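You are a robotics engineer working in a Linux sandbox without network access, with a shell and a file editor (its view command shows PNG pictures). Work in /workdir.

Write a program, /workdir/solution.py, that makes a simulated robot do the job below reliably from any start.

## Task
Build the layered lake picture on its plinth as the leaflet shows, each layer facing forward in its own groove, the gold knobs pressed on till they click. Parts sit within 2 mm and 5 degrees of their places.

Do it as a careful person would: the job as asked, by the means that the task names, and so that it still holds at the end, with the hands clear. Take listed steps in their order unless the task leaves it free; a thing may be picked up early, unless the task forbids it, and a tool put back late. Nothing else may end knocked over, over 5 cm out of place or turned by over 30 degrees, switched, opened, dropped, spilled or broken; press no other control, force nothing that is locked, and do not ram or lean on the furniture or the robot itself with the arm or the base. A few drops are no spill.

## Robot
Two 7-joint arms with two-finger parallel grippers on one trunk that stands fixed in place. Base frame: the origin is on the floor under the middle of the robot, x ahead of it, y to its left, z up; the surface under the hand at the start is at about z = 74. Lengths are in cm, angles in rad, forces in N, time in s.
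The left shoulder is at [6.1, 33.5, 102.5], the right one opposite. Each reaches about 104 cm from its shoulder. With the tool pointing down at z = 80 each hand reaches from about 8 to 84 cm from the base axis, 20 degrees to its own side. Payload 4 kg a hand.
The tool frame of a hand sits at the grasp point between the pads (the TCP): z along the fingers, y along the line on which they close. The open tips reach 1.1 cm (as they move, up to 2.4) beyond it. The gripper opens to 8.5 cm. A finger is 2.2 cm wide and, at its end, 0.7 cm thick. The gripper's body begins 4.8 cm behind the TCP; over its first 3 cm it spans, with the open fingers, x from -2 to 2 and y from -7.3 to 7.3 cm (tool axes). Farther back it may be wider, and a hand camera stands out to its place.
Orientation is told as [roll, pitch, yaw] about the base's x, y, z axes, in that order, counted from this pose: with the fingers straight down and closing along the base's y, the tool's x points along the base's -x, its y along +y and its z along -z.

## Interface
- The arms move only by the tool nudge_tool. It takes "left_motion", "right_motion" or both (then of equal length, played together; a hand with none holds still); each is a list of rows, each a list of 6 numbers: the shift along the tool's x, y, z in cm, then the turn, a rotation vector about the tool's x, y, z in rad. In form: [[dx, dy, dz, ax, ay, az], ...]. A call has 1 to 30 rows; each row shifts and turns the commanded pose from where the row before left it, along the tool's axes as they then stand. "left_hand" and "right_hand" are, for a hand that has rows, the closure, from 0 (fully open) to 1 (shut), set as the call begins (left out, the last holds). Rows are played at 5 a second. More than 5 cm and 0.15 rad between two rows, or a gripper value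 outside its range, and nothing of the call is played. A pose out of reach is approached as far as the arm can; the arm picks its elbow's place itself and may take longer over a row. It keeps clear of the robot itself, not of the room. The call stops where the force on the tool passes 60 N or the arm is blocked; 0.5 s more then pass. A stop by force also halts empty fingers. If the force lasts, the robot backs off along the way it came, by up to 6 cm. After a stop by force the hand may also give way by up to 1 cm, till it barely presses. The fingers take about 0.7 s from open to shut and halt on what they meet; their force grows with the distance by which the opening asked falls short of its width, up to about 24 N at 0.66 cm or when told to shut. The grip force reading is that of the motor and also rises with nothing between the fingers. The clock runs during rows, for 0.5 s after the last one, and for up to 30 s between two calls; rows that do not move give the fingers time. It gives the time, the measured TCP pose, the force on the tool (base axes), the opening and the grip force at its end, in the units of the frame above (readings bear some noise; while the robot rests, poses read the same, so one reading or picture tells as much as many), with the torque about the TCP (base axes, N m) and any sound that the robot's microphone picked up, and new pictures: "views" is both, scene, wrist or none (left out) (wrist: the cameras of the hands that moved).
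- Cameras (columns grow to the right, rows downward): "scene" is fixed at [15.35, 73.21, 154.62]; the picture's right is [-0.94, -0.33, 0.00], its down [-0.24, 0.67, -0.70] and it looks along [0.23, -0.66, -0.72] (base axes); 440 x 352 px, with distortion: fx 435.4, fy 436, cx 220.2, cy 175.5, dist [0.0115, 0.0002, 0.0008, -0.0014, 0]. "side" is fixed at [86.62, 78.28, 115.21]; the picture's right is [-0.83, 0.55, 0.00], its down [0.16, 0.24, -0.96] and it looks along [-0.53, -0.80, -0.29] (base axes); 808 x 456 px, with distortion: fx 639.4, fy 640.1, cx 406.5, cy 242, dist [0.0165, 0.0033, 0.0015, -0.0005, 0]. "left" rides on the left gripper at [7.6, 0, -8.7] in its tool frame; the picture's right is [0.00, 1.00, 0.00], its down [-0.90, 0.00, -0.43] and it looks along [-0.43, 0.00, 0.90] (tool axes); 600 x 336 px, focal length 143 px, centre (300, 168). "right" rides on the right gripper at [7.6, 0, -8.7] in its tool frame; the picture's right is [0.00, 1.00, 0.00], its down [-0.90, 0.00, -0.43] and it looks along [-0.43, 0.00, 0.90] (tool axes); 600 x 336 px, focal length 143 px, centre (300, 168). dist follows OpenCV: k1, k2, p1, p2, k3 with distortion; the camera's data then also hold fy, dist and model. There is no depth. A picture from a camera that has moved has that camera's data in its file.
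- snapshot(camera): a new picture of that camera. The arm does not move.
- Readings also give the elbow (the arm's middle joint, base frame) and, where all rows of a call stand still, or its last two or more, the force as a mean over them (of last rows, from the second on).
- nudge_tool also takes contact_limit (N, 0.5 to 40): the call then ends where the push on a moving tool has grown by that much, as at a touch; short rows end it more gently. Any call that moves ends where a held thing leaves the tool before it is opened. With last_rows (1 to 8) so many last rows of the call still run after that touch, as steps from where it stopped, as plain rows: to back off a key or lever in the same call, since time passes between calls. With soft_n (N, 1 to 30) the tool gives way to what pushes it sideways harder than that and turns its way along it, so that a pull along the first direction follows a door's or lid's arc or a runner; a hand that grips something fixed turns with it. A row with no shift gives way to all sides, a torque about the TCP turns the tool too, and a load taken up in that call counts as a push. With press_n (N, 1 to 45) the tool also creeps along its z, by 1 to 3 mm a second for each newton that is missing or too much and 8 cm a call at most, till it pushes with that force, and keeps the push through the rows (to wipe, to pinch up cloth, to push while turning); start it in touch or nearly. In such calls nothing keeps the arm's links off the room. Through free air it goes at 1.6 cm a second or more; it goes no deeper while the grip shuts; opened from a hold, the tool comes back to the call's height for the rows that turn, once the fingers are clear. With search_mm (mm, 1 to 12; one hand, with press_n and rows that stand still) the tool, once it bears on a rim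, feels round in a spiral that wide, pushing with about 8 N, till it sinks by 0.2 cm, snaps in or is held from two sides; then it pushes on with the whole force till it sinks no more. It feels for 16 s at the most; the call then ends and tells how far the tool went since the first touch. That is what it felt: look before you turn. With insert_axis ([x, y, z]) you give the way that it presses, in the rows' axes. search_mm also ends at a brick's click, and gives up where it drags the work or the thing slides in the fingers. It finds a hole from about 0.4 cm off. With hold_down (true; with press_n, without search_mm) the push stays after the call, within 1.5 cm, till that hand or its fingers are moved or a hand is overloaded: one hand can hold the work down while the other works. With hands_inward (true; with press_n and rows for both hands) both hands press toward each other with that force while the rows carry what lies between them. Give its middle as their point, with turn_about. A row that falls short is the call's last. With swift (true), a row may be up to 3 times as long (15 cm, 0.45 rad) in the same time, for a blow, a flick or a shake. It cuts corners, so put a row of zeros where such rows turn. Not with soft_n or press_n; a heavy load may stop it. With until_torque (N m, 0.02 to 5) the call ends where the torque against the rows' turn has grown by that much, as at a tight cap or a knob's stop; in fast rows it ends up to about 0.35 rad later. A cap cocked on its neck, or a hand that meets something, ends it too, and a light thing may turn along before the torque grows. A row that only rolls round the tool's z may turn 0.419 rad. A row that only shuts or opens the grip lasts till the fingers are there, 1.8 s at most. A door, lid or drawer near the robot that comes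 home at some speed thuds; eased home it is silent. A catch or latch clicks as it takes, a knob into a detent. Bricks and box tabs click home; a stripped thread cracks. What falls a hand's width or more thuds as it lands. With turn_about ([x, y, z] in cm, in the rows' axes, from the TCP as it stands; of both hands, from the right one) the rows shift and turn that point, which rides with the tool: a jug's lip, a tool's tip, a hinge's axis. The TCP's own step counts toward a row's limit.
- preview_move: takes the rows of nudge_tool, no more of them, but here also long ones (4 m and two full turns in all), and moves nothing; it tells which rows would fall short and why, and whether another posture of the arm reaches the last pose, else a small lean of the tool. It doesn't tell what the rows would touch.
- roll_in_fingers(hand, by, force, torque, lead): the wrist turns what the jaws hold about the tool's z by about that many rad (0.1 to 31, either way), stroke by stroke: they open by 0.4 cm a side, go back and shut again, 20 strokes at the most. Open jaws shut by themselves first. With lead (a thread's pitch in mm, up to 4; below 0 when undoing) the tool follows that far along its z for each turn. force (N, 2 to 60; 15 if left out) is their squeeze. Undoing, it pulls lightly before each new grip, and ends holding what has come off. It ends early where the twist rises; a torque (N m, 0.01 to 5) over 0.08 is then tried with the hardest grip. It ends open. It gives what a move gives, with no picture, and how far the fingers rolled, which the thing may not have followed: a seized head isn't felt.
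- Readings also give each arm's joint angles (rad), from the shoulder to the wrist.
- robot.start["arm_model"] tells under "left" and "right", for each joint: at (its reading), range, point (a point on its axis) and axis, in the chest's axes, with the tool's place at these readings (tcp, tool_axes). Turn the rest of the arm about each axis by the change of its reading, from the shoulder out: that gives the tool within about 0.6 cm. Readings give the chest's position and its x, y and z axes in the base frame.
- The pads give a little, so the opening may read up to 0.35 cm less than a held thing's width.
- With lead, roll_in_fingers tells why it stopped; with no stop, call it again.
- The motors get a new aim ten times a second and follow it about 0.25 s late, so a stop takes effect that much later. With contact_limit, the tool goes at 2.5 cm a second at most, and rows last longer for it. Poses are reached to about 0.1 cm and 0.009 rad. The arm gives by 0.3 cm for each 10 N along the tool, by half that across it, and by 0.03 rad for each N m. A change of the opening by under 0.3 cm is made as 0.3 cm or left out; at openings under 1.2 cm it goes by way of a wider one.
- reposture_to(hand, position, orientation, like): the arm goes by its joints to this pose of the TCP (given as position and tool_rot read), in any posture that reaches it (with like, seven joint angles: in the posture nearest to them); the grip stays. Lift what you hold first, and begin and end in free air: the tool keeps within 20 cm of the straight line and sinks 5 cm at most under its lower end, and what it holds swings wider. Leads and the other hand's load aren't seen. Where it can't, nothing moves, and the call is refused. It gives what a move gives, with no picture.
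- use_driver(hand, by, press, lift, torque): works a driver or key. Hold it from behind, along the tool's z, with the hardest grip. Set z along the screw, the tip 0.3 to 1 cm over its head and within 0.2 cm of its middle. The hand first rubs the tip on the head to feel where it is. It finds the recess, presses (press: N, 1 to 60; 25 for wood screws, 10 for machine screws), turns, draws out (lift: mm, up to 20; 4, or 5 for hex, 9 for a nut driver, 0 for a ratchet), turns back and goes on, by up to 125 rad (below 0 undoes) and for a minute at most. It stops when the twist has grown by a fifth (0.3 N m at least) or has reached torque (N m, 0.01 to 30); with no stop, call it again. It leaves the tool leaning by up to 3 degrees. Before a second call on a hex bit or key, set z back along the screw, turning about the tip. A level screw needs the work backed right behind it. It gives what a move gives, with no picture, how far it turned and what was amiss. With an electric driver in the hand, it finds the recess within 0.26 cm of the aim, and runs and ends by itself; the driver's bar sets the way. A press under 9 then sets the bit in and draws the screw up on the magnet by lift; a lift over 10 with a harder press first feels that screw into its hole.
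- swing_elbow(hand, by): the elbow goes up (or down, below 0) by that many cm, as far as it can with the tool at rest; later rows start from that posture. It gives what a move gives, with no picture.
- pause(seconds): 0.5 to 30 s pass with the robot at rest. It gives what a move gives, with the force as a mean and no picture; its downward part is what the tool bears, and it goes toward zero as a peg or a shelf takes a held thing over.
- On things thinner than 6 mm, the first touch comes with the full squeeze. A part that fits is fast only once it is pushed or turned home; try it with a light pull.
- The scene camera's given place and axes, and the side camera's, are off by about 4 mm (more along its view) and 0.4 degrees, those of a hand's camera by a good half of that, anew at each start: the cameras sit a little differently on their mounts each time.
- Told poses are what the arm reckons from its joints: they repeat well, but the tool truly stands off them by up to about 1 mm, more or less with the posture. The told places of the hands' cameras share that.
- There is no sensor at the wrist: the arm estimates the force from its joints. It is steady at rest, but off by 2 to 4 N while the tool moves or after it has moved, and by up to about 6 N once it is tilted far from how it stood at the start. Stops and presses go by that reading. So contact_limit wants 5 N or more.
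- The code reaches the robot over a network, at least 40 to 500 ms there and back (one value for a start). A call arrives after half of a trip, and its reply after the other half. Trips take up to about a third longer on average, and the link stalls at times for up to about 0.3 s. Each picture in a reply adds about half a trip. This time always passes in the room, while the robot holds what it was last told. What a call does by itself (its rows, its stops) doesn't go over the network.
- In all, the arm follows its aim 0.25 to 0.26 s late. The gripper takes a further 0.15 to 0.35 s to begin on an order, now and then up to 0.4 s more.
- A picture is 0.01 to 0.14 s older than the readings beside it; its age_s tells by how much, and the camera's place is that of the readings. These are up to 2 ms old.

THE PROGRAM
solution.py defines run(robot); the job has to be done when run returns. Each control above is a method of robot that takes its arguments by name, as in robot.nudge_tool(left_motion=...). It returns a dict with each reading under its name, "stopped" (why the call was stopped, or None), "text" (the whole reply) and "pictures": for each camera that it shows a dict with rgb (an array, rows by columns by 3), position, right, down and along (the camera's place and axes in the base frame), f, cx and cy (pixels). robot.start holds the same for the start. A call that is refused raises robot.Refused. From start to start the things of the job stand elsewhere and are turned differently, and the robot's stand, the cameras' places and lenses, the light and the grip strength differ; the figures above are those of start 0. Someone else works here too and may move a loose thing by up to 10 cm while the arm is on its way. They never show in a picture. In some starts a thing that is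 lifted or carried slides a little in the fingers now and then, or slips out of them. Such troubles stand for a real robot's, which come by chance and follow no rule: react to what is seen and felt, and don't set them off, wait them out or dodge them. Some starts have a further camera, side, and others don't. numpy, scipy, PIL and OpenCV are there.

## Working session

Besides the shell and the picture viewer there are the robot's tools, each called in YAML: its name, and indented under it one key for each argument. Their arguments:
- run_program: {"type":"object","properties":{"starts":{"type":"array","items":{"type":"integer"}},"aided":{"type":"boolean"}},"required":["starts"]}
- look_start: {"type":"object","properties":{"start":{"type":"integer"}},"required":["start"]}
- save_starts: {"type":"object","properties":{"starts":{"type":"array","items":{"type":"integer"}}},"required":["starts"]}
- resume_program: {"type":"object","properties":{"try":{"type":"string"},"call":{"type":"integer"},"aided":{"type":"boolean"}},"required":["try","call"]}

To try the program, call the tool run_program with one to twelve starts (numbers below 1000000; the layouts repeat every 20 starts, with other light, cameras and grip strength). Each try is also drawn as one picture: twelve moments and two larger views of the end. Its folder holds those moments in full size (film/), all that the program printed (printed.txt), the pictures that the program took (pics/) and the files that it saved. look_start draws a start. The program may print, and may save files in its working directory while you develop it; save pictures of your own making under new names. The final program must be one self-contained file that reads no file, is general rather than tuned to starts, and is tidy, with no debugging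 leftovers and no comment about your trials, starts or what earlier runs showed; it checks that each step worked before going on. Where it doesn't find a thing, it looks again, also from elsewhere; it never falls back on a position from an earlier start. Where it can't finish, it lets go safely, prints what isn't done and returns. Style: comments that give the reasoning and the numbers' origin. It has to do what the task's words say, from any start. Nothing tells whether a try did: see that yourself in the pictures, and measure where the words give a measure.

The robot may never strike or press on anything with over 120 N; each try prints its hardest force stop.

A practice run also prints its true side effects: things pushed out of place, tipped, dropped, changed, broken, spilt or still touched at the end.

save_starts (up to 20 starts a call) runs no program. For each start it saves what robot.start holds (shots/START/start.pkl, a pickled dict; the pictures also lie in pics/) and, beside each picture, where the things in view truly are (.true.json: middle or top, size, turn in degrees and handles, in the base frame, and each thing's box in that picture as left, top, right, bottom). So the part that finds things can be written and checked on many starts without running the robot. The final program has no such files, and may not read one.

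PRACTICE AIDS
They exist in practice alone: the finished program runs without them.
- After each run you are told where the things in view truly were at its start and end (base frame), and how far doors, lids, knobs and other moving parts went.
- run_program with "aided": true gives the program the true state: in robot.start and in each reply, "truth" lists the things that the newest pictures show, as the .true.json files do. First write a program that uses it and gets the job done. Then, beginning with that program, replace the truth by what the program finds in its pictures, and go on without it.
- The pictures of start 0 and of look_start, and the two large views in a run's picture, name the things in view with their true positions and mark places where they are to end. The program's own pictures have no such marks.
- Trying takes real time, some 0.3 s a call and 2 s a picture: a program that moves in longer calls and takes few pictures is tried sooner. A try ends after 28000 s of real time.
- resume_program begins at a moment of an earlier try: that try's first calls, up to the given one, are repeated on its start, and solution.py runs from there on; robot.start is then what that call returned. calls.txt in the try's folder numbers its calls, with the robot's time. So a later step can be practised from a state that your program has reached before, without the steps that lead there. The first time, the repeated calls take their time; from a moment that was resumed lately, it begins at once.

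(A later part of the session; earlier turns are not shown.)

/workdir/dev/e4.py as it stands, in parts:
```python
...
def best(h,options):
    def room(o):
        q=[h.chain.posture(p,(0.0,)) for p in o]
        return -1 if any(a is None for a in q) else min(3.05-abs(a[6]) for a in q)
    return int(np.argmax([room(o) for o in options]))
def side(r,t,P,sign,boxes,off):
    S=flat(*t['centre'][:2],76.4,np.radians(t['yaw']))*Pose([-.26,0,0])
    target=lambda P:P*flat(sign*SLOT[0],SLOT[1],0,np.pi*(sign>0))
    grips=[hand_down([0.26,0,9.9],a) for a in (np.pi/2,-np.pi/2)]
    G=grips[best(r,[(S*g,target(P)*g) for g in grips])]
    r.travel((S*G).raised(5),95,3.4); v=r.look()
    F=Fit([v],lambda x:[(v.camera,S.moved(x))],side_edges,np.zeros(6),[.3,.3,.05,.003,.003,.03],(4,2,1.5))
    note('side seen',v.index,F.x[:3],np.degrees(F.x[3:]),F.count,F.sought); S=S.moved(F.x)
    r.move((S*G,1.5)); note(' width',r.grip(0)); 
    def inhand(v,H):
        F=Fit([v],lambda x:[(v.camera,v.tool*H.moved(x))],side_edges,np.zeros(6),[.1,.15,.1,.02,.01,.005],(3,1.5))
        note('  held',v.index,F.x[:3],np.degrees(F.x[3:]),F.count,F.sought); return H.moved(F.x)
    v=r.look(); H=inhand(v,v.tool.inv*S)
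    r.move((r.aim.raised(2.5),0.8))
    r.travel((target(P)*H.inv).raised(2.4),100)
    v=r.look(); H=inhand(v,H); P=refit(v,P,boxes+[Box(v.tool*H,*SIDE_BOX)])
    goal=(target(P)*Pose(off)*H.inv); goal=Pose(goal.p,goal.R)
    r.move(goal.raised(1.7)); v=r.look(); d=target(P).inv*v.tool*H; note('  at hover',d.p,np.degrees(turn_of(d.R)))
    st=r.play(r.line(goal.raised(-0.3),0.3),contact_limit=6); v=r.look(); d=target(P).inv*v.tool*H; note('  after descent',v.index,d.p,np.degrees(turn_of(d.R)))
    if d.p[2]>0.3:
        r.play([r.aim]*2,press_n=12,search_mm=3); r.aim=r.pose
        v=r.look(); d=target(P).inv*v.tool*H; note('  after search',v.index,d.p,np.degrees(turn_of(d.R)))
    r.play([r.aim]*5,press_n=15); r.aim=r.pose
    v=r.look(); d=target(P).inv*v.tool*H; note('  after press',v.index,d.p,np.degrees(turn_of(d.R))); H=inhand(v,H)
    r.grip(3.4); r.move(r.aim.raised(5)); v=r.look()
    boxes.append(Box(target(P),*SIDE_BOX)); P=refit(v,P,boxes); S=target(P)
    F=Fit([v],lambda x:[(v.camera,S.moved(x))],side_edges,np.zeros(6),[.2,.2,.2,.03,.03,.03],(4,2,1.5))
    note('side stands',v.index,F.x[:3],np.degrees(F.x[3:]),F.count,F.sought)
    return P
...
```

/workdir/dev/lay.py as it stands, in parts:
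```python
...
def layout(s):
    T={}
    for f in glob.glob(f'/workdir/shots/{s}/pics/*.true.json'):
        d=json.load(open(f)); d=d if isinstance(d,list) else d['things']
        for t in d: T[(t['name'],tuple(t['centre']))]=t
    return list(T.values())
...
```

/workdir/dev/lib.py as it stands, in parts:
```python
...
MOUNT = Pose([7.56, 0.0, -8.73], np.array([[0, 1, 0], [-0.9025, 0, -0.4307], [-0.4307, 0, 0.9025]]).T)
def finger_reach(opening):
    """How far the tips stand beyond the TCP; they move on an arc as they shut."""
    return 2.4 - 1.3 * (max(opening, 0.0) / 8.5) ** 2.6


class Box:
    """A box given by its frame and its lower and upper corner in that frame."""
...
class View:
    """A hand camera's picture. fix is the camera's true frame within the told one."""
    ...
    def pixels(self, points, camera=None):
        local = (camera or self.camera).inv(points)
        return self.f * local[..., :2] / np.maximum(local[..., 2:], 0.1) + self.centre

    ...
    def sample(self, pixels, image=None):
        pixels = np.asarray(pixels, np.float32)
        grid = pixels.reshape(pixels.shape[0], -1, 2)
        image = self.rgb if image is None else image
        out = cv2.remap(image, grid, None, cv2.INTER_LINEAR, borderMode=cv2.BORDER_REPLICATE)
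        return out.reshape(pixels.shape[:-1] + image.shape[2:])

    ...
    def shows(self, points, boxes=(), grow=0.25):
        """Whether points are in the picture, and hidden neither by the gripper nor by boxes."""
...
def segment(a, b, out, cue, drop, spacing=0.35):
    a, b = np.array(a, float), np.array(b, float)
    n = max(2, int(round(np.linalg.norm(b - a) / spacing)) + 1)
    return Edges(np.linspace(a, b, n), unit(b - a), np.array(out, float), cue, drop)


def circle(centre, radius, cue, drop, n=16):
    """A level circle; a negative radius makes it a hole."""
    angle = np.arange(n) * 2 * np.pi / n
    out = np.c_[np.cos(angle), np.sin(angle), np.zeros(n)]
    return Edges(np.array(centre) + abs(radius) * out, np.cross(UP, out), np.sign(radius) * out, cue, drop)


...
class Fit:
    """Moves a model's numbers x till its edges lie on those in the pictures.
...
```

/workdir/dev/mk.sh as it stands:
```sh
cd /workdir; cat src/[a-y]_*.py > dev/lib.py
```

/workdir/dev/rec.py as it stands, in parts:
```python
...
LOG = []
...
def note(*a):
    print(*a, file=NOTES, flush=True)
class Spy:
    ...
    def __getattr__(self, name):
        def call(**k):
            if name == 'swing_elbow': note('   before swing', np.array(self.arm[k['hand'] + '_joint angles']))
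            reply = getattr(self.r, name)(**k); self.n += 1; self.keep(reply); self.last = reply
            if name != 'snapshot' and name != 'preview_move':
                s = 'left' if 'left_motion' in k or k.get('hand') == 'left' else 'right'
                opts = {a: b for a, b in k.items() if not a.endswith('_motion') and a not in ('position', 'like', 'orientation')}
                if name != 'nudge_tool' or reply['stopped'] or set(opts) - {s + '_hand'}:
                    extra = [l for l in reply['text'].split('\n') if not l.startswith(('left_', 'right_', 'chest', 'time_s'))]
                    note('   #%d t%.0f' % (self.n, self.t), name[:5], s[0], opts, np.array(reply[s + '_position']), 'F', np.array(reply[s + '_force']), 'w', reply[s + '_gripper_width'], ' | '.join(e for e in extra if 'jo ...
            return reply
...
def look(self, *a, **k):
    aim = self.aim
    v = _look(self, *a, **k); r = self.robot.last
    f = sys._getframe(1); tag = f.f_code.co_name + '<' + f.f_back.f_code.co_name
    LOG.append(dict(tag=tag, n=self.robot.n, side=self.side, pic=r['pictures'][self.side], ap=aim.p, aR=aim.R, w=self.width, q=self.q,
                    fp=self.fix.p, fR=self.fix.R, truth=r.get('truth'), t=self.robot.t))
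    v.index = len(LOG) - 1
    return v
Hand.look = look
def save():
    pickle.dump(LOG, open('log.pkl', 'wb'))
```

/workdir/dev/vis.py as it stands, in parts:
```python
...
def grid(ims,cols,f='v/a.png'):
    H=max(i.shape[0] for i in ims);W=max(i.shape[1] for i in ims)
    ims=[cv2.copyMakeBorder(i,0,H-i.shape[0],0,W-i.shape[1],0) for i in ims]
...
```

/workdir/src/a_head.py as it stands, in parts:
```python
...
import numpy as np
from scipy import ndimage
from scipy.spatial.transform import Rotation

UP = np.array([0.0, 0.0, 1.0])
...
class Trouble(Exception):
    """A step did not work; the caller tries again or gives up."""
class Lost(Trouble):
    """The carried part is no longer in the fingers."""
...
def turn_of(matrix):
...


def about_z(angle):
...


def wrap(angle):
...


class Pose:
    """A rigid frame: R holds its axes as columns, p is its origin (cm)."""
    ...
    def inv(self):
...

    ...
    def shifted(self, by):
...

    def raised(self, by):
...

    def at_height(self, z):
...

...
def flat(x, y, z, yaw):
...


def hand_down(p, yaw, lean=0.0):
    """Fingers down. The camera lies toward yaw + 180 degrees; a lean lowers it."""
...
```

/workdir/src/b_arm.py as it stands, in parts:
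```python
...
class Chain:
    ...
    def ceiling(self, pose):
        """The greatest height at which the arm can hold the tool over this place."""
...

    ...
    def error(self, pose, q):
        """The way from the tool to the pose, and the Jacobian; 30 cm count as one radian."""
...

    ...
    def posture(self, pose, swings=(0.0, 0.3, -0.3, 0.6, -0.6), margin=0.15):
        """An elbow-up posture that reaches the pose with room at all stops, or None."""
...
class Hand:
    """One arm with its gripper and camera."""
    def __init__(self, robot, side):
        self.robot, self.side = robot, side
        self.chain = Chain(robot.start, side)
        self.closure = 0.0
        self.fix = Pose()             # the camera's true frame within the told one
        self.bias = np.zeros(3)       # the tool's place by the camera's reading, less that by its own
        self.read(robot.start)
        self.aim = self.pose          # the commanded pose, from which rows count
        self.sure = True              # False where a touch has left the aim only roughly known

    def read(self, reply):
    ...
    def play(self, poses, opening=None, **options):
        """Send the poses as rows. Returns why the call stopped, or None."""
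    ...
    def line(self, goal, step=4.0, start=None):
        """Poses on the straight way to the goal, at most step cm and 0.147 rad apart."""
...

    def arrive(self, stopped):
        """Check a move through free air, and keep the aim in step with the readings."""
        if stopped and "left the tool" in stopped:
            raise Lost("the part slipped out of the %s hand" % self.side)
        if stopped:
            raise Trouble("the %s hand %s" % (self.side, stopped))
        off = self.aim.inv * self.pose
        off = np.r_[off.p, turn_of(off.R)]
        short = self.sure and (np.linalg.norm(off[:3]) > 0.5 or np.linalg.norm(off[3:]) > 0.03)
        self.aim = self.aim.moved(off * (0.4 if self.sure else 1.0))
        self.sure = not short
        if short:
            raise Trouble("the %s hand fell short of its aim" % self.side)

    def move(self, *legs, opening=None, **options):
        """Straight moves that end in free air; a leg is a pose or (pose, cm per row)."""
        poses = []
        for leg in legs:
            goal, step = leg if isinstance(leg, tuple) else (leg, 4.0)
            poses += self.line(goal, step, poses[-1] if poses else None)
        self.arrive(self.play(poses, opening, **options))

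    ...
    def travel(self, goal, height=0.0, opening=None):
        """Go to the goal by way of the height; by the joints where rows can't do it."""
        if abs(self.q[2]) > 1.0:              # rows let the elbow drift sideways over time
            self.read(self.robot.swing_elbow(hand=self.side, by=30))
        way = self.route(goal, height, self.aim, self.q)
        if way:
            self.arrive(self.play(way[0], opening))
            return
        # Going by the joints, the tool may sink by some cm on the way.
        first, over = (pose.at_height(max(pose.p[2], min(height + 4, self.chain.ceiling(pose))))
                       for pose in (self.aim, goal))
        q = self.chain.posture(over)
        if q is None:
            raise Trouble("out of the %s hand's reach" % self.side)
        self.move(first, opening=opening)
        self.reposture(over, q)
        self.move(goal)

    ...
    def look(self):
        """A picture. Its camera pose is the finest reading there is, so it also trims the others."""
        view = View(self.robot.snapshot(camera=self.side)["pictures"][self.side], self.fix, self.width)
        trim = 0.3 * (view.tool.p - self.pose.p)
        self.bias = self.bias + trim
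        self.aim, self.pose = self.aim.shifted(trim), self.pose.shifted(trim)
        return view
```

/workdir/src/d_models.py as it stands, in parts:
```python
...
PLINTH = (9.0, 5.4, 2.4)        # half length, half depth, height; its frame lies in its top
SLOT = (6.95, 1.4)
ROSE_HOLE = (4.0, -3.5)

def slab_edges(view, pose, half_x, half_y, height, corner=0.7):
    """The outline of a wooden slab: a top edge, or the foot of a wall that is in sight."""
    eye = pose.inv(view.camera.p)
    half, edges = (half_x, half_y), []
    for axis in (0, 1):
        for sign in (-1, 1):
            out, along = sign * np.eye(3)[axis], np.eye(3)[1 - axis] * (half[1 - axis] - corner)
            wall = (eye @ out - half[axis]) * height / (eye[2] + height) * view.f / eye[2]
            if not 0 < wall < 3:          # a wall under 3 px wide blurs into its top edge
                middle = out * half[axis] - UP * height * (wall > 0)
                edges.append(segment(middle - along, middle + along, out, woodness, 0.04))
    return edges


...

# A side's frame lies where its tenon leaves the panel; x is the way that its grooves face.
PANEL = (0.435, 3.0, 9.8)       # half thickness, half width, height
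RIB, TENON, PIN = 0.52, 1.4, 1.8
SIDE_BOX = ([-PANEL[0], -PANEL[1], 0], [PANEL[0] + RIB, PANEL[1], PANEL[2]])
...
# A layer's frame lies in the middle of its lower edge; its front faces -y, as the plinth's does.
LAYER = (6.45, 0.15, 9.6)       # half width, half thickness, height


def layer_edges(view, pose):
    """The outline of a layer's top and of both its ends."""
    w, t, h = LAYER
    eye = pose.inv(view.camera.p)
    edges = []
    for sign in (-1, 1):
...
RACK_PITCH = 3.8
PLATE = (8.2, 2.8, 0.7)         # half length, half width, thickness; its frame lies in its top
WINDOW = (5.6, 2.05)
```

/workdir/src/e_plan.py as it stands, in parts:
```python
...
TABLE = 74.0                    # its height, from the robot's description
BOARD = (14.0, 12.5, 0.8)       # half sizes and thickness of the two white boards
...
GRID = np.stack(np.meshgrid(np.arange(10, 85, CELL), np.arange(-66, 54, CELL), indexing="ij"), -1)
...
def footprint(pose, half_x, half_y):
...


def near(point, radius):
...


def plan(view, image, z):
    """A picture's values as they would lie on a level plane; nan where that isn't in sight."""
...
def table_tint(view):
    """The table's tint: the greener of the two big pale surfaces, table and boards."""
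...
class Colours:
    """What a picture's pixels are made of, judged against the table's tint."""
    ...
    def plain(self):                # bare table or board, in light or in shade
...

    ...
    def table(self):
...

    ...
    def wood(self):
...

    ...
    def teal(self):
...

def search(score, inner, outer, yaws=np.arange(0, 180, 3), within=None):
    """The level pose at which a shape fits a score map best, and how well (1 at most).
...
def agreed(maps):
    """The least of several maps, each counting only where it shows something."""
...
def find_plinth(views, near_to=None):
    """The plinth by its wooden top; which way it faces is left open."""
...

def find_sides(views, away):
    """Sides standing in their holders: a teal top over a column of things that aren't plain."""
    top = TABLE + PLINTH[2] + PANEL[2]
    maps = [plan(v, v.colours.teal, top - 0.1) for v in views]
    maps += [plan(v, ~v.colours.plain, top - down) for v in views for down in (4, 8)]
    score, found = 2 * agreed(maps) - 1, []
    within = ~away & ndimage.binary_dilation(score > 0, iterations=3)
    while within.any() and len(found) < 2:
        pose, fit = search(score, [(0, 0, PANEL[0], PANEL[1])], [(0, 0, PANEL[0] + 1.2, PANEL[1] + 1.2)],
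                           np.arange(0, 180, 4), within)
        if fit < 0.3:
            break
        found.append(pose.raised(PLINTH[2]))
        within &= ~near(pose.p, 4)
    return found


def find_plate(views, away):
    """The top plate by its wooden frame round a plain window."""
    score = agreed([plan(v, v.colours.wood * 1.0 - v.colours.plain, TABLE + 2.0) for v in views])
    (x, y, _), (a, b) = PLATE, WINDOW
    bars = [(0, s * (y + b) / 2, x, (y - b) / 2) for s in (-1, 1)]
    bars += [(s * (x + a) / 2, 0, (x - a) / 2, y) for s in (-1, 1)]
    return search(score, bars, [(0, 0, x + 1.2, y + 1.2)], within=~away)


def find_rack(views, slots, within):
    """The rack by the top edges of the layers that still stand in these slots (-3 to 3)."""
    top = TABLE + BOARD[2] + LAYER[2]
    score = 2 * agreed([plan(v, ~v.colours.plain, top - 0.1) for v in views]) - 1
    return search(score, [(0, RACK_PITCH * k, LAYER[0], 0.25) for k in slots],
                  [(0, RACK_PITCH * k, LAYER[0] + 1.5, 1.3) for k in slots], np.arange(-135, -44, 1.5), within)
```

View /workdir/runs/008_start0/film.png

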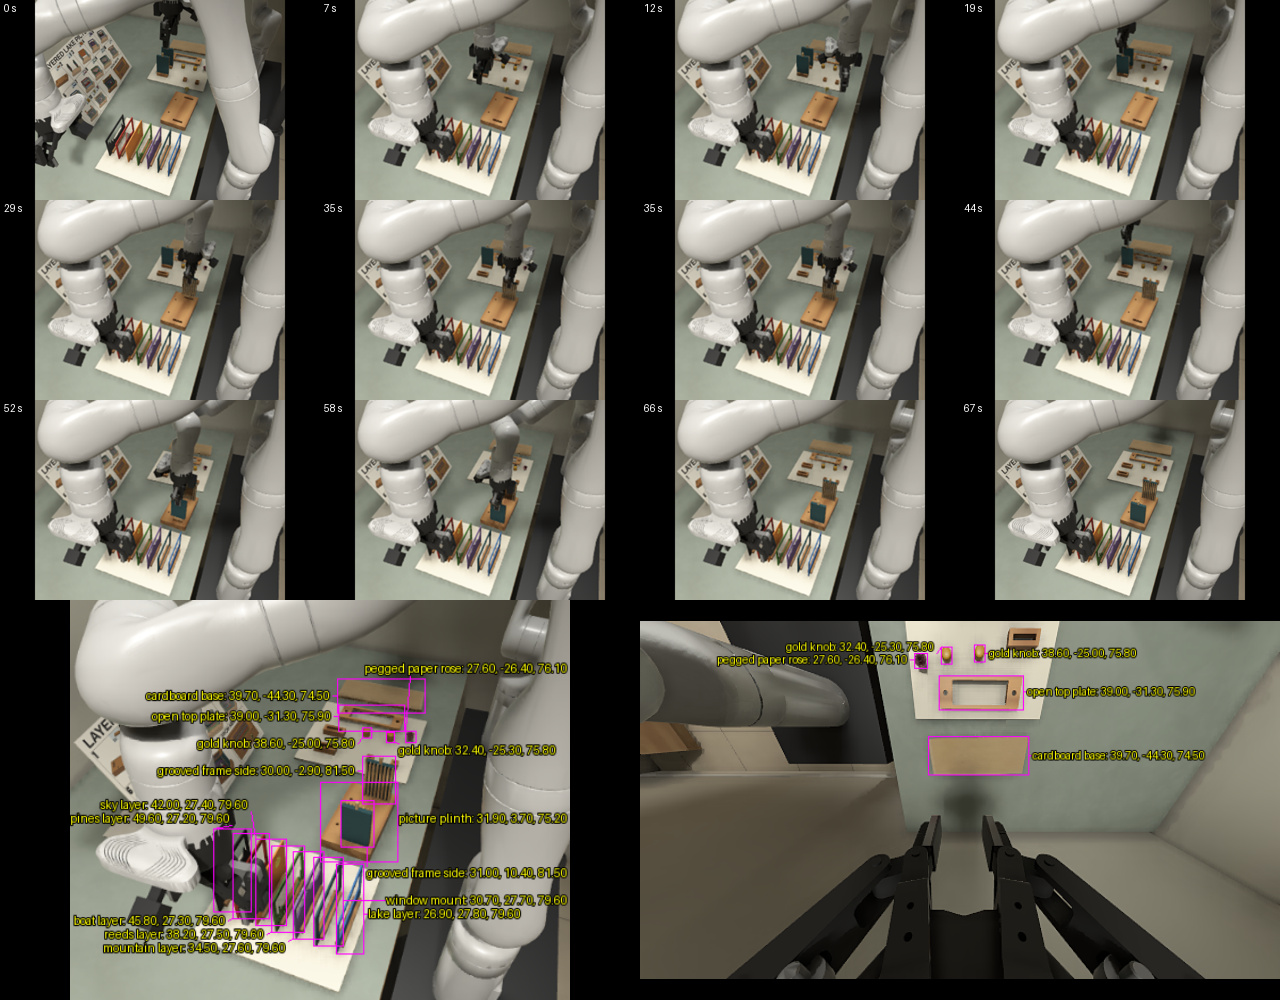

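```bash
cd /workdir; python3 - <<'E'
s=open('src/b_arm.py').read()
a=s.index('    def arrive(self');b=s.index('    def move(self')
s=s[:a]+'''    def check(self, stopped):
        if stopped and "left the tool" in stopped:
            raise Lost("the part slipped out of the %s hand" % self.side)
        if stopped:
            raise Trouble("the %s hand %s" % (self.side, stopped))

    def arrive(self, stopped):
        """Check a move through free air, and keep the aim in step with the readings."""
        self.check(stopped)
        for _ in range(2):
            off = self.aim.inv * self.pose
            off = np.r_[off.p, turn_of(off.R)]
            short = self.sure and (np.linalg.norm(off[:3]) > 0.4 or np.linalg.norm(off[3:]) > 0.02)
            if not short:
                self.aim = self.aim.moved(off * (0.4 if self.sure else 1.0))
                self.sure = True
                return
            self.check(self.play([self.aim] * 3))         # it may only be lagging
        self.aim, self.sure = self.pose, False
        raise Trouble("the %s hand fell short of its aim" % self.side)

    def lower(self, z, step=0.4, force=6):
        """Straight down to this height, or till something bears. Returns whether it did."""
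        stopped = self.play(self.line(self.aim.at_height(z), step), contact_limit=force)
        if stopped and "as much as was asked" not in stopped:
            self.check(stopped)
        return bool(stopped)

    def press(self, force, rows=5, **options):
        """Push straight down with this force, however the tool leans."""
        down = (self.aim.R.T @ -UP).tolist()
        stopped = self.play([self.aim] * rows, press_n=force, insert_axis=down, **options)
        if stopped and "left the tool" in stopped:
            self.check(stopped)

'''+s[b:]
s=s.replace('''        trim = 0.3''','''        if self.table is None:
            self.table = table_tint(view)
        view.colours = Colours(view.rgb, self.table)
        trim = 0.3''')
s=s.replace('''        self.bias = np.zeros(3) ''','''        self.table = None             # the table's tint in this camera
        self.bias = np.zeros(3) ''')
open('src/b_arm.py','w').write(s)

s=open('src/d_models.py').read()
a=s.index('def slab_edges');b=s.index("# A side's frame")
s=s[:a]+'''def slab_edges(view, pose, half, height, cue, drop, way=1, corner=0.7):
    """The outline of a slab, or with way = -1 of a window in it.

    Each side of the outline is a top edge, or the foot of a wall that is in sight.
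    """
    eye, edges = pose.inv(view.camera.p), []
    for axis in (0, 1):
        for sign in (-1, 1):
            out, along = sign * np.eye(3)[axis], np.eye(3)[1 - axis] * (half[1 - axis] - corner)
            wall = way * (eye @ out - half[axis]) * height / (eye[2] + height) * view.f / eye[2]
            if not 0.5 < wall < 3:        # a wall under 3 px wide blurs into its top edge
                middle = out * half[axis] - UP * height * (wall > 1)
                edges.append(segment(middle - along, middle + along, way * out, cue, drop))
    return edges


def plinth_edges(view, pose):
    """The outline, and the rims of the dark slots and holes."""
    edges = slab_edges(view, pose, PLINTH[:2], PLINTH[2], woodness, 0.04)
    for sign in (-1, 1):
        x, y = sign * SLOT[0], SLOT[1]
        edges.append(circle([sign * ROSE_HOLE[0], ROSE_HOLE[1], 0], -0.32, lightness, 0.2, 8))
        for k in (-1, 1):
            edges.append(segment([x + k * 0.44, y - 1.6, 0], [x + k * 0.44, y + 1.6, 0], [-k, 0, 0], lightness, 0.2, 0.6))
            edges.append(segment([x - 0.15, y + k * 2.03, 0], [x + 0.15, y + k * 2.03, 0], [0, -k, 0], lightness, 0.2))
    return edges


'''+s[b:]
s+='''

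def plate_edges(view, pose, cue=woodness, drop=0.04):
    return (slab_edges(view, pose, PLATE[:2], PLATE[2], cue, drop, 1, 0.5)
            + slab_edges(view, pose, WINDOW, PLATE[2], cue, drop, -1, 0.5))


def held_plate_edges(view, pose):
    """In the hand the plate may be seen against other wood."""
    return plate_edges(view, pose, any_change, 0.1) + [circle([s * SLOT[0], 0, 0], -0.44, any_change, 0.15) for s in (-1, 1)]
'''
s=s.replace("LAYER = (6.45, 0.15, 9.6)       # half width, half thickness, height\n","""LAYER = (6.45, 0.15, 9.6)       # half width, half thickness, height
LAYER_BOX = ([-LAYER[0], -LAYER[1], 0], LAYER)
GROOVE_PITCH = 0.8
# The leaflet's order from the back to the front, each with its tint against the table's.
LAYERS = {"sky": (0.48, -0.67, -0.4), "mountain": (0.2, 0.3, -0.8), "pines": (0.02, -0.03, -1.2),
          "lake": (-0.42, 0.43, -0.7), "boat": (0.85, -0.08, -0.95), "reeds": (-0.15, -0.55, -0.4),
          "window": (-0.27, 0.04, -1.15)}
""")
open('src/d_models.py','w').write(s)

s=open('src/e_plan.py').read()
a=s.index('def find_sides')
s=s[:a]+'''def find_board(views, within):
    """A white board, with its long sides' axis as x. What stands on it counts for nothing."""
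    score = agreed([plan(v, v.colours.plain * 1.0 - 2 * v.colours.table, TABLE + BOARD[2]) for v in views])
    pose, fit = search(score, [(0, 0, *BOARD[:2])], [(0, 0, BOARD[0] + 1.5, BOARD[1] + 1.5)], within=within)
    return pose.raised(BOARD[2]), fit


def find_sides(views, within):
    """Sides standing in their holders: a teal top over a column of things that aren't plain."""
    top = TABLE + PLINTH[2] + PANEL[2]
    maps = [plan(v, v.colours.teal, top - 0.1) for v in views]
    maps += [plan(v, ~v.colours.plain, top - down) for v in views for down in (4, 8)]
    score, found = 2 * agreed(maps) - 1, []
    within = within & ndimage.binary_dilation(score > 0, iterations=3)
    while within.any() and len(found) < 2:
        pose, fit = search(score, [(0, 0, PANEL[0], PANEL[1])], [(0, 0, PANEL[0] + 1.2, PANEL[1] + 1.2)],
                           np.arange(0, 180, 4), within)
        if fit < 0.3:
            break
        within &= ~near(pose.p, 4)
        pose = pose.raised(PLINTH[2])
        # The grooves are on the side where the ribs' wood shows beside the teal.
        ribs = np.array([[0.75, y, z] for y in np.arange(-2.8, 2.9, 0.4) for z in (6, 8, 9.4)])
        ways = [pose, pose * flat(0, 0, 0, np.pi)]
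        found.append(max(ways, key=lambda way: sum(v.sample(v.pixels(way(ribs)), v.colours.red).mean() for v in views)))
    return found


'''+s[s.index('def find_plate'):s.index('def find_rack')]+'''def find_rack(views, slots, board):
    """The rack by the top edges of the layers that still stand in these slots (-3 to 3)."""
    top = TABLE + BOARD[2] + LAYER[2]
    score = 2 * agreed([plan(v, ~v.colours.plain, top - 0.1) for v in views]) - 1
    # The layers stand along the board's short sides, their fronts toward the robot.
    yaw = np.degrees(board.yaw + np.pi / 2) % 180 - 180
    pose, fit = search(score, [(0, RACK_PITCH * k, LAYER[0], 0.25) for k in slots],
                       [(0, RACK_PITCH * k, LAYER[0] + 1.5, 1.3) for k in slots],
                       yaw + np.arange(-6, 6.1, 1.5), near(board.p, 1.8))
    return pose.raised(BOARD[2]), fit


def layer_tint(views, pose):
    """The tint of a layer's top bar, from the views that see it from aside."""
    samples = []
    for view in views:
        eye = pose.inv(view.camera.p)
        bar = pose([[x, np.sign(eye[1]) * LAYER[1], LAYER[2] - 0.45] for x in np.arange(-6, 6.1, 0.5)])
        seen = view.shows(bar)
        if seen.sum() > 8:
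            samples.append((abs(eye[1]) / eye[2], np.median(view.sample(view.pixels(bar[seen]), view.colours.tint), 0)))
    if not samples:
        raise Trouble("a layer isn't in sight")
    return max(samples, key=lambda sample: sample[0])[1]


def unlike(seen, name):
    """How far a tint is from a layer's; lightness counts less, as it depends on the shade."""
    return np.linalg.norm((seen - LAYERS[name]) * [1, 1, 0.3])
'''
open('src/e_plan.py','w').write(s)
s=open('src/a_head.py').read()
s=s.replace("from scipy import ndimage\n","from scipy import ndimage\nfrom scipy.optimize import linear_sum_assignment\n")
open('src/a_head.py','w').write(s)
E
cat > src/m_builder.py <<'E'


# ---------------------------------------------------------------- the job

TOP = TABLE + PLINTH[2] + PANEL[2]      # of the sides' panels, once they stand in the plinth
CLEAR = TOP + 6.5                       # TCP height at which empty fingers pass over pins and knobs
ALL = np.ones(GRID.shape[:2], bool)


def camera_over(point, z, yaw):
    """The tool pose, fingers down, that puts the camera at height z over the point."""
    pose = hand_down([0, 0, 0], yaw)
    return pose.shifted([point[0], point[1], z] - pose.R @ MOUNT.p)


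def refine(views, pose, edges, spread, reaches=(6, 3, 1.5), boxes=()):
    """Fit a thing's pose to the pictures; spread is its expected error along and about its axes."""
    fit = Fit(views, lambda x: [(v.camera, pose.moved(x)) for v in views], edges, np.zeros(6),
              np.maximum(spread, 1e-4), reaches, boxes)
    return pose.moved(fit.x), fit


class Builder:
    def __init__(self, robot):
        self.right, self.left = Hand(robot, "right"), Hand(robot, "left")
        self.parked, self.calibrated = set(), set()
        self.plinth = self.board = self.rack_board = self.plate = None
        self.built = []                 # (pose, low, high) of what stands on the plinth, in its frame
        self.rack = {}                  # each layer's slot in the rack
        self.rack_pose = None

    # ---- hands

    def park(self, hand):
        """Out to its own side, clear of the other arm and of the work."""
        if hand not in self.parked:
            shoulder = hand.chain.points[1]
            place = [shoulder[0] + 36, shoulder[1] + np.copysign(18, shoulder[1]), TOP + 19]
            hand.travel(self.easiest(hand, [hand_down(place, k * np.pi / 4) for k in range(8)]), CLEAR + 4)
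            self.parked.add(hand)

    def use(self, hand):
        self.park(self.left if hand is self.right else self.right)
        self.parked.discard(hand)
        if hand not in self.calibrated and self.plinth:
            self.calibrate(hand)
        return hand

    @staticmethod
    def effort(hand, poses):
        """How far the last joint has to turn to pass these poses; inf if one is out of reach."""
        postures = [hand.chain.posture(pose, (0.0,), 0.25) for pose in poses]
        if any(q is None for q in postures):
            return np.inf
        rolls = np.array([hand.q[6] + hand.q[2]] + [q[6] for q in postures])
        return np.abs(np.diff(rolls)).sum() + 4 * np.maximum(np.abs(rolls[1:]) - 2.2, 0).sum()

    def easiest(self, hand, options, poses=lambda option: [option]):
        efforts = [self.effort(hand, poses(option)) for option in options]
        if not options or min(efforts) == np.inf:
            raise Trouble("out of the %s hand's reach" % hand.side)
        return options[int(np.argmin(efforts))]

    def look_down(self, hand, point, z, yaws=np.arange(8) * np.pi / 4):
        """A picture from over the point; from lower down if the arm can't hold the camera so high."""
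        poses = [camera_over(point, z, yaw) for yaw in yaws]
        poses = [pose.at_height(min(pose.p[2], hand.chain.ceiling(pose) - 1)) for pose in poses]
        lowest = min(z + MOUNT.p[2], max(pose.p[2] for pose in poses)) - 3
        hand.travel(self.easiest(hand, [pose for pose in poses if pose.p[2] > max(lowest, CLEAR - 2)]), hand.safe)
        return hand.look()

    # ---- the plinth

    def boxes(self):
        return [Box(self.plinth * pose, low, high) for pose, low, high in self.built]

    def track_plinth(self, view, held=()):
        """Measure the plinth where it was last seen. False if it isn't there any more."""
        pose, fit = refine([view], self.plinth, plinth_edges, [0.5, 0.5, 0.05, 0, 0, 0.05],
                           boxes=self.boxes() + list(held))
        note("  plinth", view.index, fit.x[:3], "%.2f" % np.degrees(fit.x[5]), fit.error[:2], fit.count, fit.sought)
        if fit.share < 0.55 or fit.error[:2].max() > 0.1:
            return False
        self.plinth = pose
        return True

    def seek_plinth(self, hand):
        """Look for the plinth from high up, then measure it from nearer."""
        for shift in ([0, 0], [-6, -8], [-6, 8]):
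            view = self.look_down(hand, self.plinth.p[:2] + shift, TOP + 27)
            pose, fit = find_plinth([view], self.plinth.p)
            last = self.plinth
            self.plinth = pose * flat(0, 0, 0, np.pi * (abs(wrap(pose.yaw - last.yaw)) > np.pi / 2))
            note("  sought plinth", pose.p, fit)
            if fit > 0.25 and self.track_plinth(view):
                return
            self.plinth = last
        raise Trouble("the plinth isn't to be seen")

    def face_plinth(self, view):
        """Settle which way the plinth faces: its dark slots lie toward the back."""
        spots = np.array([[s * SLOT[0], y, -0.2] for s in (-1, 1) for y in np.arange(1.4, 3.1, 0.2)])
        ways = [self.plinth, self.plinth * flat(0, 0, 0, np.pi)]
        self.plinth = min(ways, key=lambda way: view.sample(view.pixels(way(spots)), view.colours.light).mean())

    def calibrate(self, hand):
        """Find how the camera sits on its mount, from three turns of the hand over the plinth."""
        for _ in range(3):
            away = self.plinth.p - hand.chain.points[0]
            yaws = np.arctan2(away[1], away[0]) - np.radians([70, 180, 290])
            views = []
            for yaw in yaws[::-1 if (hand.q[6] + hand.q[2]) < 0 else 1]:
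                hand.travel(camera_over(self.plinth.p, TOP + 15.5, yaw), CLEAR)
                views.append(hand.look())
                if len(views) == 1 and not self.built:
                    self.plinth, _ = find_plinth(views, self.plinth.p)
                    self.face_plinth(views[0])
            guess = self.plinth
            # The mount is said to be off by about 3 mm and 0.3 degrees.
            fit = Fit(views, lambda x: [(v.told.moved(x[:6]), guess.moved(np.r_[x[6:9], 0, 0, x[9]])) for v in views],
                      plinth_edges, np.zeros(10), [0.3] * 3 + [0.005] * 3 + [1, 1, 0.02, 0.1], (7, 4, 2, 1.5), self.boxes())
            note("cal", hand.side, MOUNT.R @ fit.x[:3], np.degrees(fit.x[3:6]), fit.x[6:9], fit.count, fit.sought)
            if fit.share > 0.75:
                hand.fix = Pose().moved(fit.x[:6])
                self.plinth = guess.moved(np.r_[fit.x[6:9], 0, 0, fit.x[9]])
                self.plinth.p[2] = TABLE + PLINTH[2]
                self.calibrated.add(hand)
                return
            self.seek_plinth(hand)
        raise Trouble("the %s camera could not be calibrated" % hand.side)

    def survey(self):
        """Find the plinth and the two boards from high over the middle of the table."""
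        hand = self.use(self.right)
        for place in ([40, -4], [48, -14], [32, 4]):
            view = self.look_down(hand, place, TOP + 35, [0, -np.pi])
            plinth, plinth_fit = find_plinth([view])
            plate, plate_fit = find_plate([view], footprint(plinth, 10, 6.4))
            board, board_fit = find_board([view], near(plate.p, 14))
            rack, rack_fit = find_board([view], ~near(board.p, 25))
            note("survey", plinth.p, plinth_fit, plate.p, plate_fit, board.p, board_fit, rack.p, rack_fit)
            if min(plinth_fit, plate_fit) > 0.45 and min(board_fit, rack_fit) > 0.3:
                self.plinth, self.board, self.rack_board = plinth, board, rack
                return
        raise Trouble("the plinth and the two boards aren't all to be seen")

    def hover(self, hand, pose_for, held_box):
        """Carry a part to pose_for(plinth), and look from there; follow the plinth if it has moved."""
        for _ in range(3):
            hand.travel(pose_for(self.plinth), hand.safe)
            view = hand.look()
            if self.track_plinth(view, held_box(view)):
                return view
            self.seek_plinth(hand)
        raise Trouble("the plinth can't be measured")

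    # ---- the sides

    def board_views(self, hand, board):
        """Two pictures from over a board, and the board in them."""
        for _ in range(2):
            views = [self.look_down(hand, board.p[:2] + [6 * s, 3 * s], TOP + 27, [-np.pi / 2, np.pi / 2]) for s in (-1, 1)]
            found, fit = find_board(views, near(board.p, 14))
            note("  board", found.p, np.degrees(found.yaw), fit)
            if fit < 0.3:
                raise Trouble("a board isn't to be seen")
            moved, board = np.linalg.norm(found.p - board.p), found
            if moved < 3:
                break
        return views, board

    def take_side(self, hand, slot):
        views, self.board = self.board_views(hand, self.board)
        sides = find_sides(views, footprint(self.board, *BOARD[:2]))
        if not sides:
            raise Trouble("no side stands on the board")
        side = min(sides, key=lambda side: np.linalg.norm(side.p - self.plinth.p))
        # The pads take the panel's back and the ribs, down to 2.3 cm under the top.
        grips = [hand_down([RIB / 2, 0, PANEL[2] + 0.1], s * np.pi / 2) for s in (-1, 1)]
        grip = self.easiest(hand, grips, lambda grip: [side * grip, self.plinth * slot * grip])
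        hand.travel((side * grip).raised(5), CLEAR, 3.4)
        view = hand.look()
        side, fit = refine([view], side, side_edges, [0.4, 0.4, 0.05, 0.003, 0.003, 0.08])
        note("side seen", view.index, fit.x[:3], np.degrees(fit.x[3:]), fit.count, fit.sought)
        if fit.share < 0.5:
            raise Trouble("the side isn't where it was")
        return self.take(hand, side, grip, 2 * PANEL[0] + RIB)

    def take(self, hand, part, grip, width):
        """Come down on a part and grip it. Returns its pose in the tool's frame."""
        goal, opening = part * grip, hand.width
        hand.move(goal.at_height(max(goal.p[2] + 3.5, min(hand.aim.p[2], goal.p[2] + 5))))
        if hand.lower(goal.p[2], 0.5, 8):
            hand.move(hand.aim.raised(4))
            raise Trouble("the fingers met something on the way down")
        if abs(hand.grip(0) - width) > 0.08 + 0.08 * width:
            got = hand.width
            hand.grip(opening)
            hand.move(hand.aim.raised(4))
            raise Trouble("the fingers closed to %.2f cm, not %.2f" % (got, width))
        # The pads turn and centre the part; only its place along them stays as it was seen.
        held = hand.look().tool.inv * part
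        return Pose(np.array([1, 0, 1]) * held.p + [0, grip.inv.p[1], 0], grip.inv.R)

    def held_pose(self, view, held, edges, spread):
        pose, fit = refine([view], view.tool * held, edges, spread, (5, 2.5, 1.5))
        note("  held", view.index, fit.x[:3], np.degrees(fit.x[3:]), fit.count, fit.sought)
        return view.tool.inv * pose if fit.share > 0.5 else held

    def set_side(self, sign):
        hand = self.use(self.right)
        slot = flat(sign * SLOT[0], SLOT[1], 0, np.pi * (sign > 0))
        held = self.take_side(hand, slot)
        hand.safe = CLEAR + 8.5
        hand.move((hand.aim.raised(2.4), 0.8))
        view = self.hover(hand, lambda plinth: (plinth * slot * held.inv).raised(TENON + 1),
                          lambda view: [Box(view.tool * held, *SIDE_BOX)])
        held = self.held_pose(view, held, side_edges, [0.1, 0.15, 0.1, 0.02, 0.01, 0.005])
        home = self.plinth * slot * held.inv
        hand.move(home.raised(TENON + 0.3))
        hand.lower(home.p[2] - 0.3, 0.3)
        if hand.pose.p[2] > home.p[2] + 0.3:
            hand.press(12, 2, search_mm=3)
        hand.press(12)
        note("  side depth", hand.pose.p - home.p)
        if hand.pose.p[2] > home.p[2] + 0.2:
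            raise Trouble("the side's tenon didn't go home")
        hand.grip(3.4)
        hand.safe = CLEAR
        hand.move(hand.aim.raised(5))
        self.built.append((slot, *SIDE_BOX))
        self.track_plinth(hand.look())

    # ---- the layers

    def read_rack(self, hand, names):
        """Find the rack, and by their colours which of these layers stands in which slot."""
        views, self.rack_board = self.board_views(hand, self.rack_board)
        slots = [self.rack[name] for name in names] if self.rack else list(range(-3, 4))
        self.rack_pose, fit = find_rack(views, slots, self.rack_board)
        tints = [layer_tint(views, self.rack_pose * Pose([0, RACK_PITCH * k, 0])) for k in slots]
        costs = np.array([[unlike(seen, name) for seen in tints] for name in names])
        _, chosen = linear_sum_assignment(costs)
        note("rack", self.rack_pose.p, np.degrees(self.rack_pose.yaw), fit, chosen, costs[np.arange(len(names)), chosen], np.array(tints).tolist() and np.round(tints, 2).tolist())
        if fit < 0.3:
            raise Trouble("the layers aren't to be seen in their rack")
        self.rack = {name: slots[k] for name, k in zip(names, chosen)}

    def take_layer(self, hand, name, groove):
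        names = list(LAYERS)
        if self.rack_pose is None:
            self.read_rack(hand, names[names.index(name):])
        stand = Pose([0, RACK_PITCH * self.rack[name], 0])
        layer = self.rack_pose * stand
        # The pads take the top bar, 1.1 cm deep.
        grips = [hand_down([0, 0, LAYER[2] + 1.3], yaw) for yaw in (0, np.pi)]
        grip = self.easiest(hand, grips, lambda grip: [layer * grip, self.plinth * groove * grip])
        # From 3 cm aside, the top edge stands out against the bare board between two rails.
        hand.travel(layer * grip * Pose([-MOUNT.p[0] + 1, 3.2, -5.3]), CLEAR, 2.1)
        view = hand.look()
        layer, fit = refine([view], layer, layer_edges, [0.4, 0.4, 0.05, 0.003, 0.002, 0.04], (5, 2.5, 1.5))
        seen = layer_tint([view], layer)
        note(name, view.index, fit.x[:3], np.degrees(fit.x[3:]), fit.error[:2], fit.count, fit.sought, seen, unlike(seen, name))
        if fit.share < 0.6:
            self.rack_pose = None
            raise Trouble("the %s layer isn't where it was" % name)
        self.rack_pose = flat(*(layer * stand.inv).p[:2], TABLE + BOARD[2], layer.yaw)
        return self.take(hand, layer, grip, 2 * LAYER[1])

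    def set_layer(self, name):
        hand = self.use(self.left)
        groove = Pose([0, SLOT[1] + GROOVE_PITCH * (3 - list(LAYERS).index(name)), 0])
        held = self.take_layer(hand, name, groove)
        hand.safe = CLEAR + 8.5
        hand.move((hand.aim.raised(1.6), 0.8))
        self.hover(hand, lambda plinth: (plinth * groove * held.inv).raised(PANEL[2] + 3),
                   lambda view: [Box(view.tool * held, *LAYER_BOX)])
        home = self.plinth * groove * held.inv
        hand.move(home.raised(PANEL[2] + 0.5))
        # The fingers are thicker than the gap to the last layer, so they stop just over its top.
        if hand.lower(home.p[2] + 1.4, 0.5, 6):
            raise Trouble("the %s layer doesn't slide in" % name)
        hand.grip(1.3)
        hand.safe = CLEAR
        self.built.append((groove, *LAYER_BOX))
        hand.move(hand.aim.raised(5))
        self.track_plinth(hand.look())

    # ---- the top plate

    def set_plate(self):
        hand = self.use(self.right)
        seat = Pose([0, SLOT[1], PANEL[2] + PLATE[2]])
        view = self.look_down(hand, self.board.p, TOP + 24)
        plate, fit = find_plate([view], footprint(self.plinth, 10, 6.4))
        if fit < 0.45:
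            raise Trouble("the top plate isn't to be seen")
        plate = plate.at_height(TABLE + 2.3)
        # The pads take the long edges, and end 0.3 cm under the plate.
        grips = [hand_down([0, 0, finger_reach(2 * PLATE[1]) - PLATE[2] - 0.3], yaw) for yaw in (0, np.pi)]
        grip = self.easiest(hand, grips, lambda grip: [plate * grip, self.plinth * seat * grip])
        hand.travel(plate * grip * Pose([-MOUNT.p[0] + 1, 0, -10]), CLEAR, 6.9)
        view = hand.look()
        plate, fit = refine([view], plate, plate_edges, [0.5, 0.5, 0.3, 0, 0, 0.05])
        note("plate", view.index, plate.p, fit.x[:3], np.degrees(fit.x[3:]), fit.count, fit.sought)
        if fit.share < 0.6:
            raise Trouble("the top plate isn't where it was")
        held = self.take(hand, plate, grip, 2 * PLATE[1])
        hand.move((hand.aim.raised(1.6), 0.8))
        view = self.hover(hand, lambda plinth: (plinth * seat * held.inv).raised(PIN + 2),
                          lambda view: [Box(view.tool * held, [-PLATE[0], -PLATE[1], -PLATE[2]], [*PLATE[:2], 0])])
        held = self.held_pose(view, held, held_plate_edges, [0.2, 0.1, 0.1, 0.005, 0.02, 0.01])
        home = self.plinth * seat * held.inv
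        hand.move(home.raised(PIN + 0.3))
        hand.look()
        hand.lower(home.p[2] - 0.3, 0.3)
        note("  plate depth", hand.pose.p - home.p)
        if hand.pose.p[2] > home.p[2] + 0.3:
            hand.look()
            hand.press(12, 2, search_mm=3)
        hand.press(10)
        note("  plate depth", hand.pose.p - home.p)
        if hand.pose.p[2] > home.p[2] + 0.2:
            raise Trouble("the top plate didn't go down over the pins")
        hand.grip(6.9)
        hand.move(hand.aim.raised(6))
        self.built.append((seat, [-PLATE[0], -PLATE[1], -PLATE[2]], [*PLATE[:2], 0]))
        self.track_plinth(hand.look())
E
python3 - <<'E'
s=open('/workdir/src/b_arm.py').read()
s=s.replace('''        self.table = None  ''','''        self.safe = CLEAR             # the height at which hand and load pass over everything
        self.table = None  ''')
open('/workdir/src/b_arm.py','w').write(s)
s=open('/workdir/dev/rec.py').read()
s=s.replace("if name != 'nudge_tool' or reply['stopped'] or set(opts) - {s + '_hand'}:","if name != 'nudge_tool' or reply['stopped'] or 'reach' in reply['text'] or 'heard' in reply['text'] or 'sound' in reply['text']:")
s=s.replace("'w', reply[s + '_gripper_width'], ' | '.join(e for e in extra if 'joints allow' not in e)[:330]","'w', reply[s + '_gripper_width'], ' | '.join(e.split('; the commanded')[0] for e in extra if 'joints allow' not in e)[:230]")
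s=s.replace("    v.index = len(LOG) - 1\n","""    v.index = len(LOG) - 1
    if 0.1 < self.width and self.closure == 1 and r.get('truth'):
        t = min((t for t in r['truth'] if 'board' not in t['name'] and 'plinth' not in t['name']), default=None,
                key=lambda t: np.linalg.norm(np.array(t['centre']) - v.tool([0, 0, {12.9: 6.1, 1.4: 4.8}.get(t['size'][0], 1.8)])))
        if t: note('  ~true in hand', v.index, t['name'], v.tool.inv(t['centre']), 'tilt', t['tilt'])
""")
open('/workdir/dev/rec.py','w').write(s)
E
cat > dev/e5.py <<'E'

def small_looks(b):
    h=b.right
    h.travel(h.aim.at_height(CLEAR+2),0,3.5)
    V,b.board=b.board_views(h,b.board)
    T=h.robot.truth
    for t in T:
        if t['name'] not in ('gold knob','pegged paper rose'): continue
        c=np.array(t['centre']); d=c-b.plinth.p; best=None
        for yaw in np.arange(12)*np.pi/6:
            poses=[camera_over(c[:2]+(about_z(yaw)@[a,o,0])[:2],90.5,yaw) for a,o in ((0,-8),(-6,0),(0,8))]
            gap=min(np.linalg.norm(np.maximum(np.abs((b.plinth*Pose([0,1.4,0])).inv(p(q))[:2])-[8.2,3],0)) for p in poses for q in ([0,6,0],[0,-6,0],[-5,0,0],[3,0,0]))
            e=b.effort(h,poses)
            if gap>1 and max(p.p[0] for p in poses)<b.board.p[0]+15 and e<np.inf and (best is None or e<best[0]): best=(e,poses)
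        if best is None: note('no look',c); continue
        h.travel(best[1][0],CLEAR); h.look()
        for p in best[1][1:]: h.move(p); h.look()
def run(robot):
    robot=Spy(robot); b=Builder(robot)
    def attempt(f,*a):
        for k in range(2):
            try: return f(*a)
            except Trouble as why:
                note('!!',f.__name__,a,why,robot.n); print('!!',f.__name__,a,why)
                for h in (b.left,b.right):
                    if h.safe>CLEAR or (h.closure==1 and h.width>0.1):
                        h.look(); h.move(h.aim.raised(6)); h.look(); raise
        raise Trouble('gave up')
    try:
        attempt(b.survey)
        for sign in sorted((-1,1),key=lambda s:-np.linalg.norm(b.plinth([s*7,0,0])-b.board.p)): attempt(b.set_side,sign)
        for n in LAYERS: attempt(b.set_layer,n)
        attempt(b.set_plate)
        small_looks(b)
    except Exception:
        note(traceback.format_exc()[-700:])
    finally:
        save()
E
sh dev/mk.sh; sed -i '1a def note(*a): pass' dev/vis.py; cat > dev/t18.py <<'E'
exec(open('dev/vis.py').read())
sys.path.insert(0,'dev'); from lay import layout
def err(P,t,dy=0):
    d=np.degrees(P.yaw)-t['yaw']+dy; d=(d+90)%180-90
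    return '%.1f/%.0f'%(np.linalg.norm(P.p[:2]-t['centre'][:2]),d)
for s in list(range(20))+[100,106,113]:
    T=layout(s%100); g=lambda n:[t for t in T if t['name']==n]
    pic=pickle.load(open(f'shots/{s}/start.pkl','rb'))['pictures']['right'] if s<100 else pickle.load(open(f'runs/008_start{s-100}/log.pkl','rb'))[0]['pic']
    t0=time.time()
    v=View(pic,Pose(),8.5); v.colours=Colours(v.rgb,table_tint(v))
    P,f=find_plinth([v]); out=[err(P,g('picture plinth')[0]),'%.2f'%f]
    Q,f=find_plate([v],footprint(P,10,6.4)); out+=['pl',err(Q,g('open top plate')[0]),'%.2f'%f]
    B,f=find_board([v],near(Q.p,14)); t=g('open top plate')[0]; out+=['board',(flat(*t['centre'],np.radians(t['yaw'])).inv*B).p[:2],'%.0f %.2f'%(np.degrees(B.yaw),f)]
    Q,f=find_board([v],~near(B.p,25)); out+=['rack',err(Q,g('reeds layer')[0],90),'%.2f'%f]
    print(s,*out,'%.1f'%(time.time()-t0))
E
python3 dev/t18.py
```

```text
0 0.2/1 0.90 pl 0.3/0 0.78 board [-2.   8.5] 90 0.64 rack 0.3/-1 0.60 2.4
1 0.4/1 0.90 pl 0.2/0 0.85 board [-1.1  7.9] 0 0.69 rack 0.9/-1 0.61 2.1
2 0.2/2 0.56 pl 0.1/0 0.79 board [1.7 8.2] 0 0.60 rack 1.3/1 0.53 1.8
3 0.3/-1 0.89 pl 0.5/0 0.61 board [-1.6  8.8] 90 0.57 rack 0.3/0 0.37 1.5
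4 0.1/1 0.89 pl 0.4/1 0.80 board [0.16 8.1 ] 0 0.81 rack 0.4/0 0.74 1.3
5 0.2/1 0.87 pl 0.4/0 0.80 board [-0.2  8.2] 0 0.71 rack 0.1/0 0.59 1.4
6 0.3/1 0.80 pl 0.1/1 0.82 board [-2.06  8.87] 90 0.63 rack 0.4/0 0.54 1.4
7 0.5/0 0.76 pl 0.1/-1 0.81 board [-0.07  7.7 ] 0 0.76 rack 0.9/0 0.70 1.5
8 0.3/-1 0.82 pl 0.4/0 0.84 board [-1.2  8.1] 0 0.63 rack 0.8/1 0.52 1.4
9 0.4/-2 0.82 pl 0.2/0 0.80 board [-0.1  8. ] 0 0.65 rack 0.3/1 0.59 1.5
10 0.1/-2 0.88 pl 0.1/0 0.77 board [0.1 7.8] 0 0.73 rack 0.2/-1 0.69 2.1
11 0.4/0 0.85 pl 0.1/-1 0.83 board [0.13 7.81] 177 0.70 rack 0.4/0 0.64 1.4
12 0.2/0 0.74 pl 0.4/0 0.85 board [-0.1  7.9] 0 0.75 rack 0.3/0 0.65 1.5
13 0.5/-1 0.83 pl 0.6/-1 0.78 board [-0.76  7.77] 3 0.62 rack 1.4/0 0.48 1.5
14 0.2/0 0.74 pl 0.1/0 0.81 board [-1.7  9.1] 90 0.66 rack 0.2/1 0.44 1.5
15 0.5/0 0.88 pl 0.5/0 0.77 board [-2.   8.6] 90 0.62 rack 0.9/1 0.60 1.4
16 0.4/0 0.78 pl 0.2/1 0.84 board [0.17 7.8 ] 3 0.77 rack 0.5/-1 0.69 1.4
17 0.5/0 0.89 pl 0.5/-1 0.78 board [-0.48  7.99] 177 0.65 rack 0.9/-1 0.54 1.4
18 0.5/-1 0.87 pl 0.3/0 0.81 board [-1.8  7.5] 0 0.63 rack 0.9/-1 0.44 1.5
19 0.1/0 0.78 pl 0.4/0 0.82 board [-1.9  8.6] 90 0.59 rack 0.2/2 0.36 1.9
100 0.3/1 0.78 pl 0.3/0 0.75 board [-0.2  7.6] 0 0.68 rack 1.2/-1 0.48 2.3
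106 0.3/1 0.86 pl 0.4/1 0.77 board [-2.35  8.86] 90 0.65 rack 0.4/0 0.65 2.2
113 0.5/2 0.83 pl 0.4/-1 0.79 board [-0.46  7.75] 3 0.72 rack 0.7/0 0.53 2.4
```

```bash
cd /workdir; cat > dev/t20.py <<'E'
exec(open('dev/vis.py').read())
ims=[]
for s in (106,19,14):
    pic=pickle.load(open(f'shots/{s}/start.pkl','rb'))['pictures']['right'] if s<100 else pickle.load(open(f'runs/008_start{s-100}/log.pkl','rb'))[0]['pic']
    v=View(pic,Pose(),8.5); c=v.colours=Colours(v.rgb,table_tint(v))
    a=np.nan_to_num(plan(v,v.rgb,74.8))[:,:,::-1]; r=np.nan_to_num(plan(v,c.red,74.8))
    m=np.nan_to_num(plan(v,np.stack([c.plain&~c.table,c.table,c.wood],-1)*255.,74.8))
    ims+=[a.astype(np.uint8),cv2.applyColorMap(np.clip((r+.05)*255/.2,0,255).astype(np.uint8),cv2.COLORMAP_JET),m.astype(np.uint8)]
grid(ims,3)
E
python3 dev/t20.py
```

```text
(no output)
```

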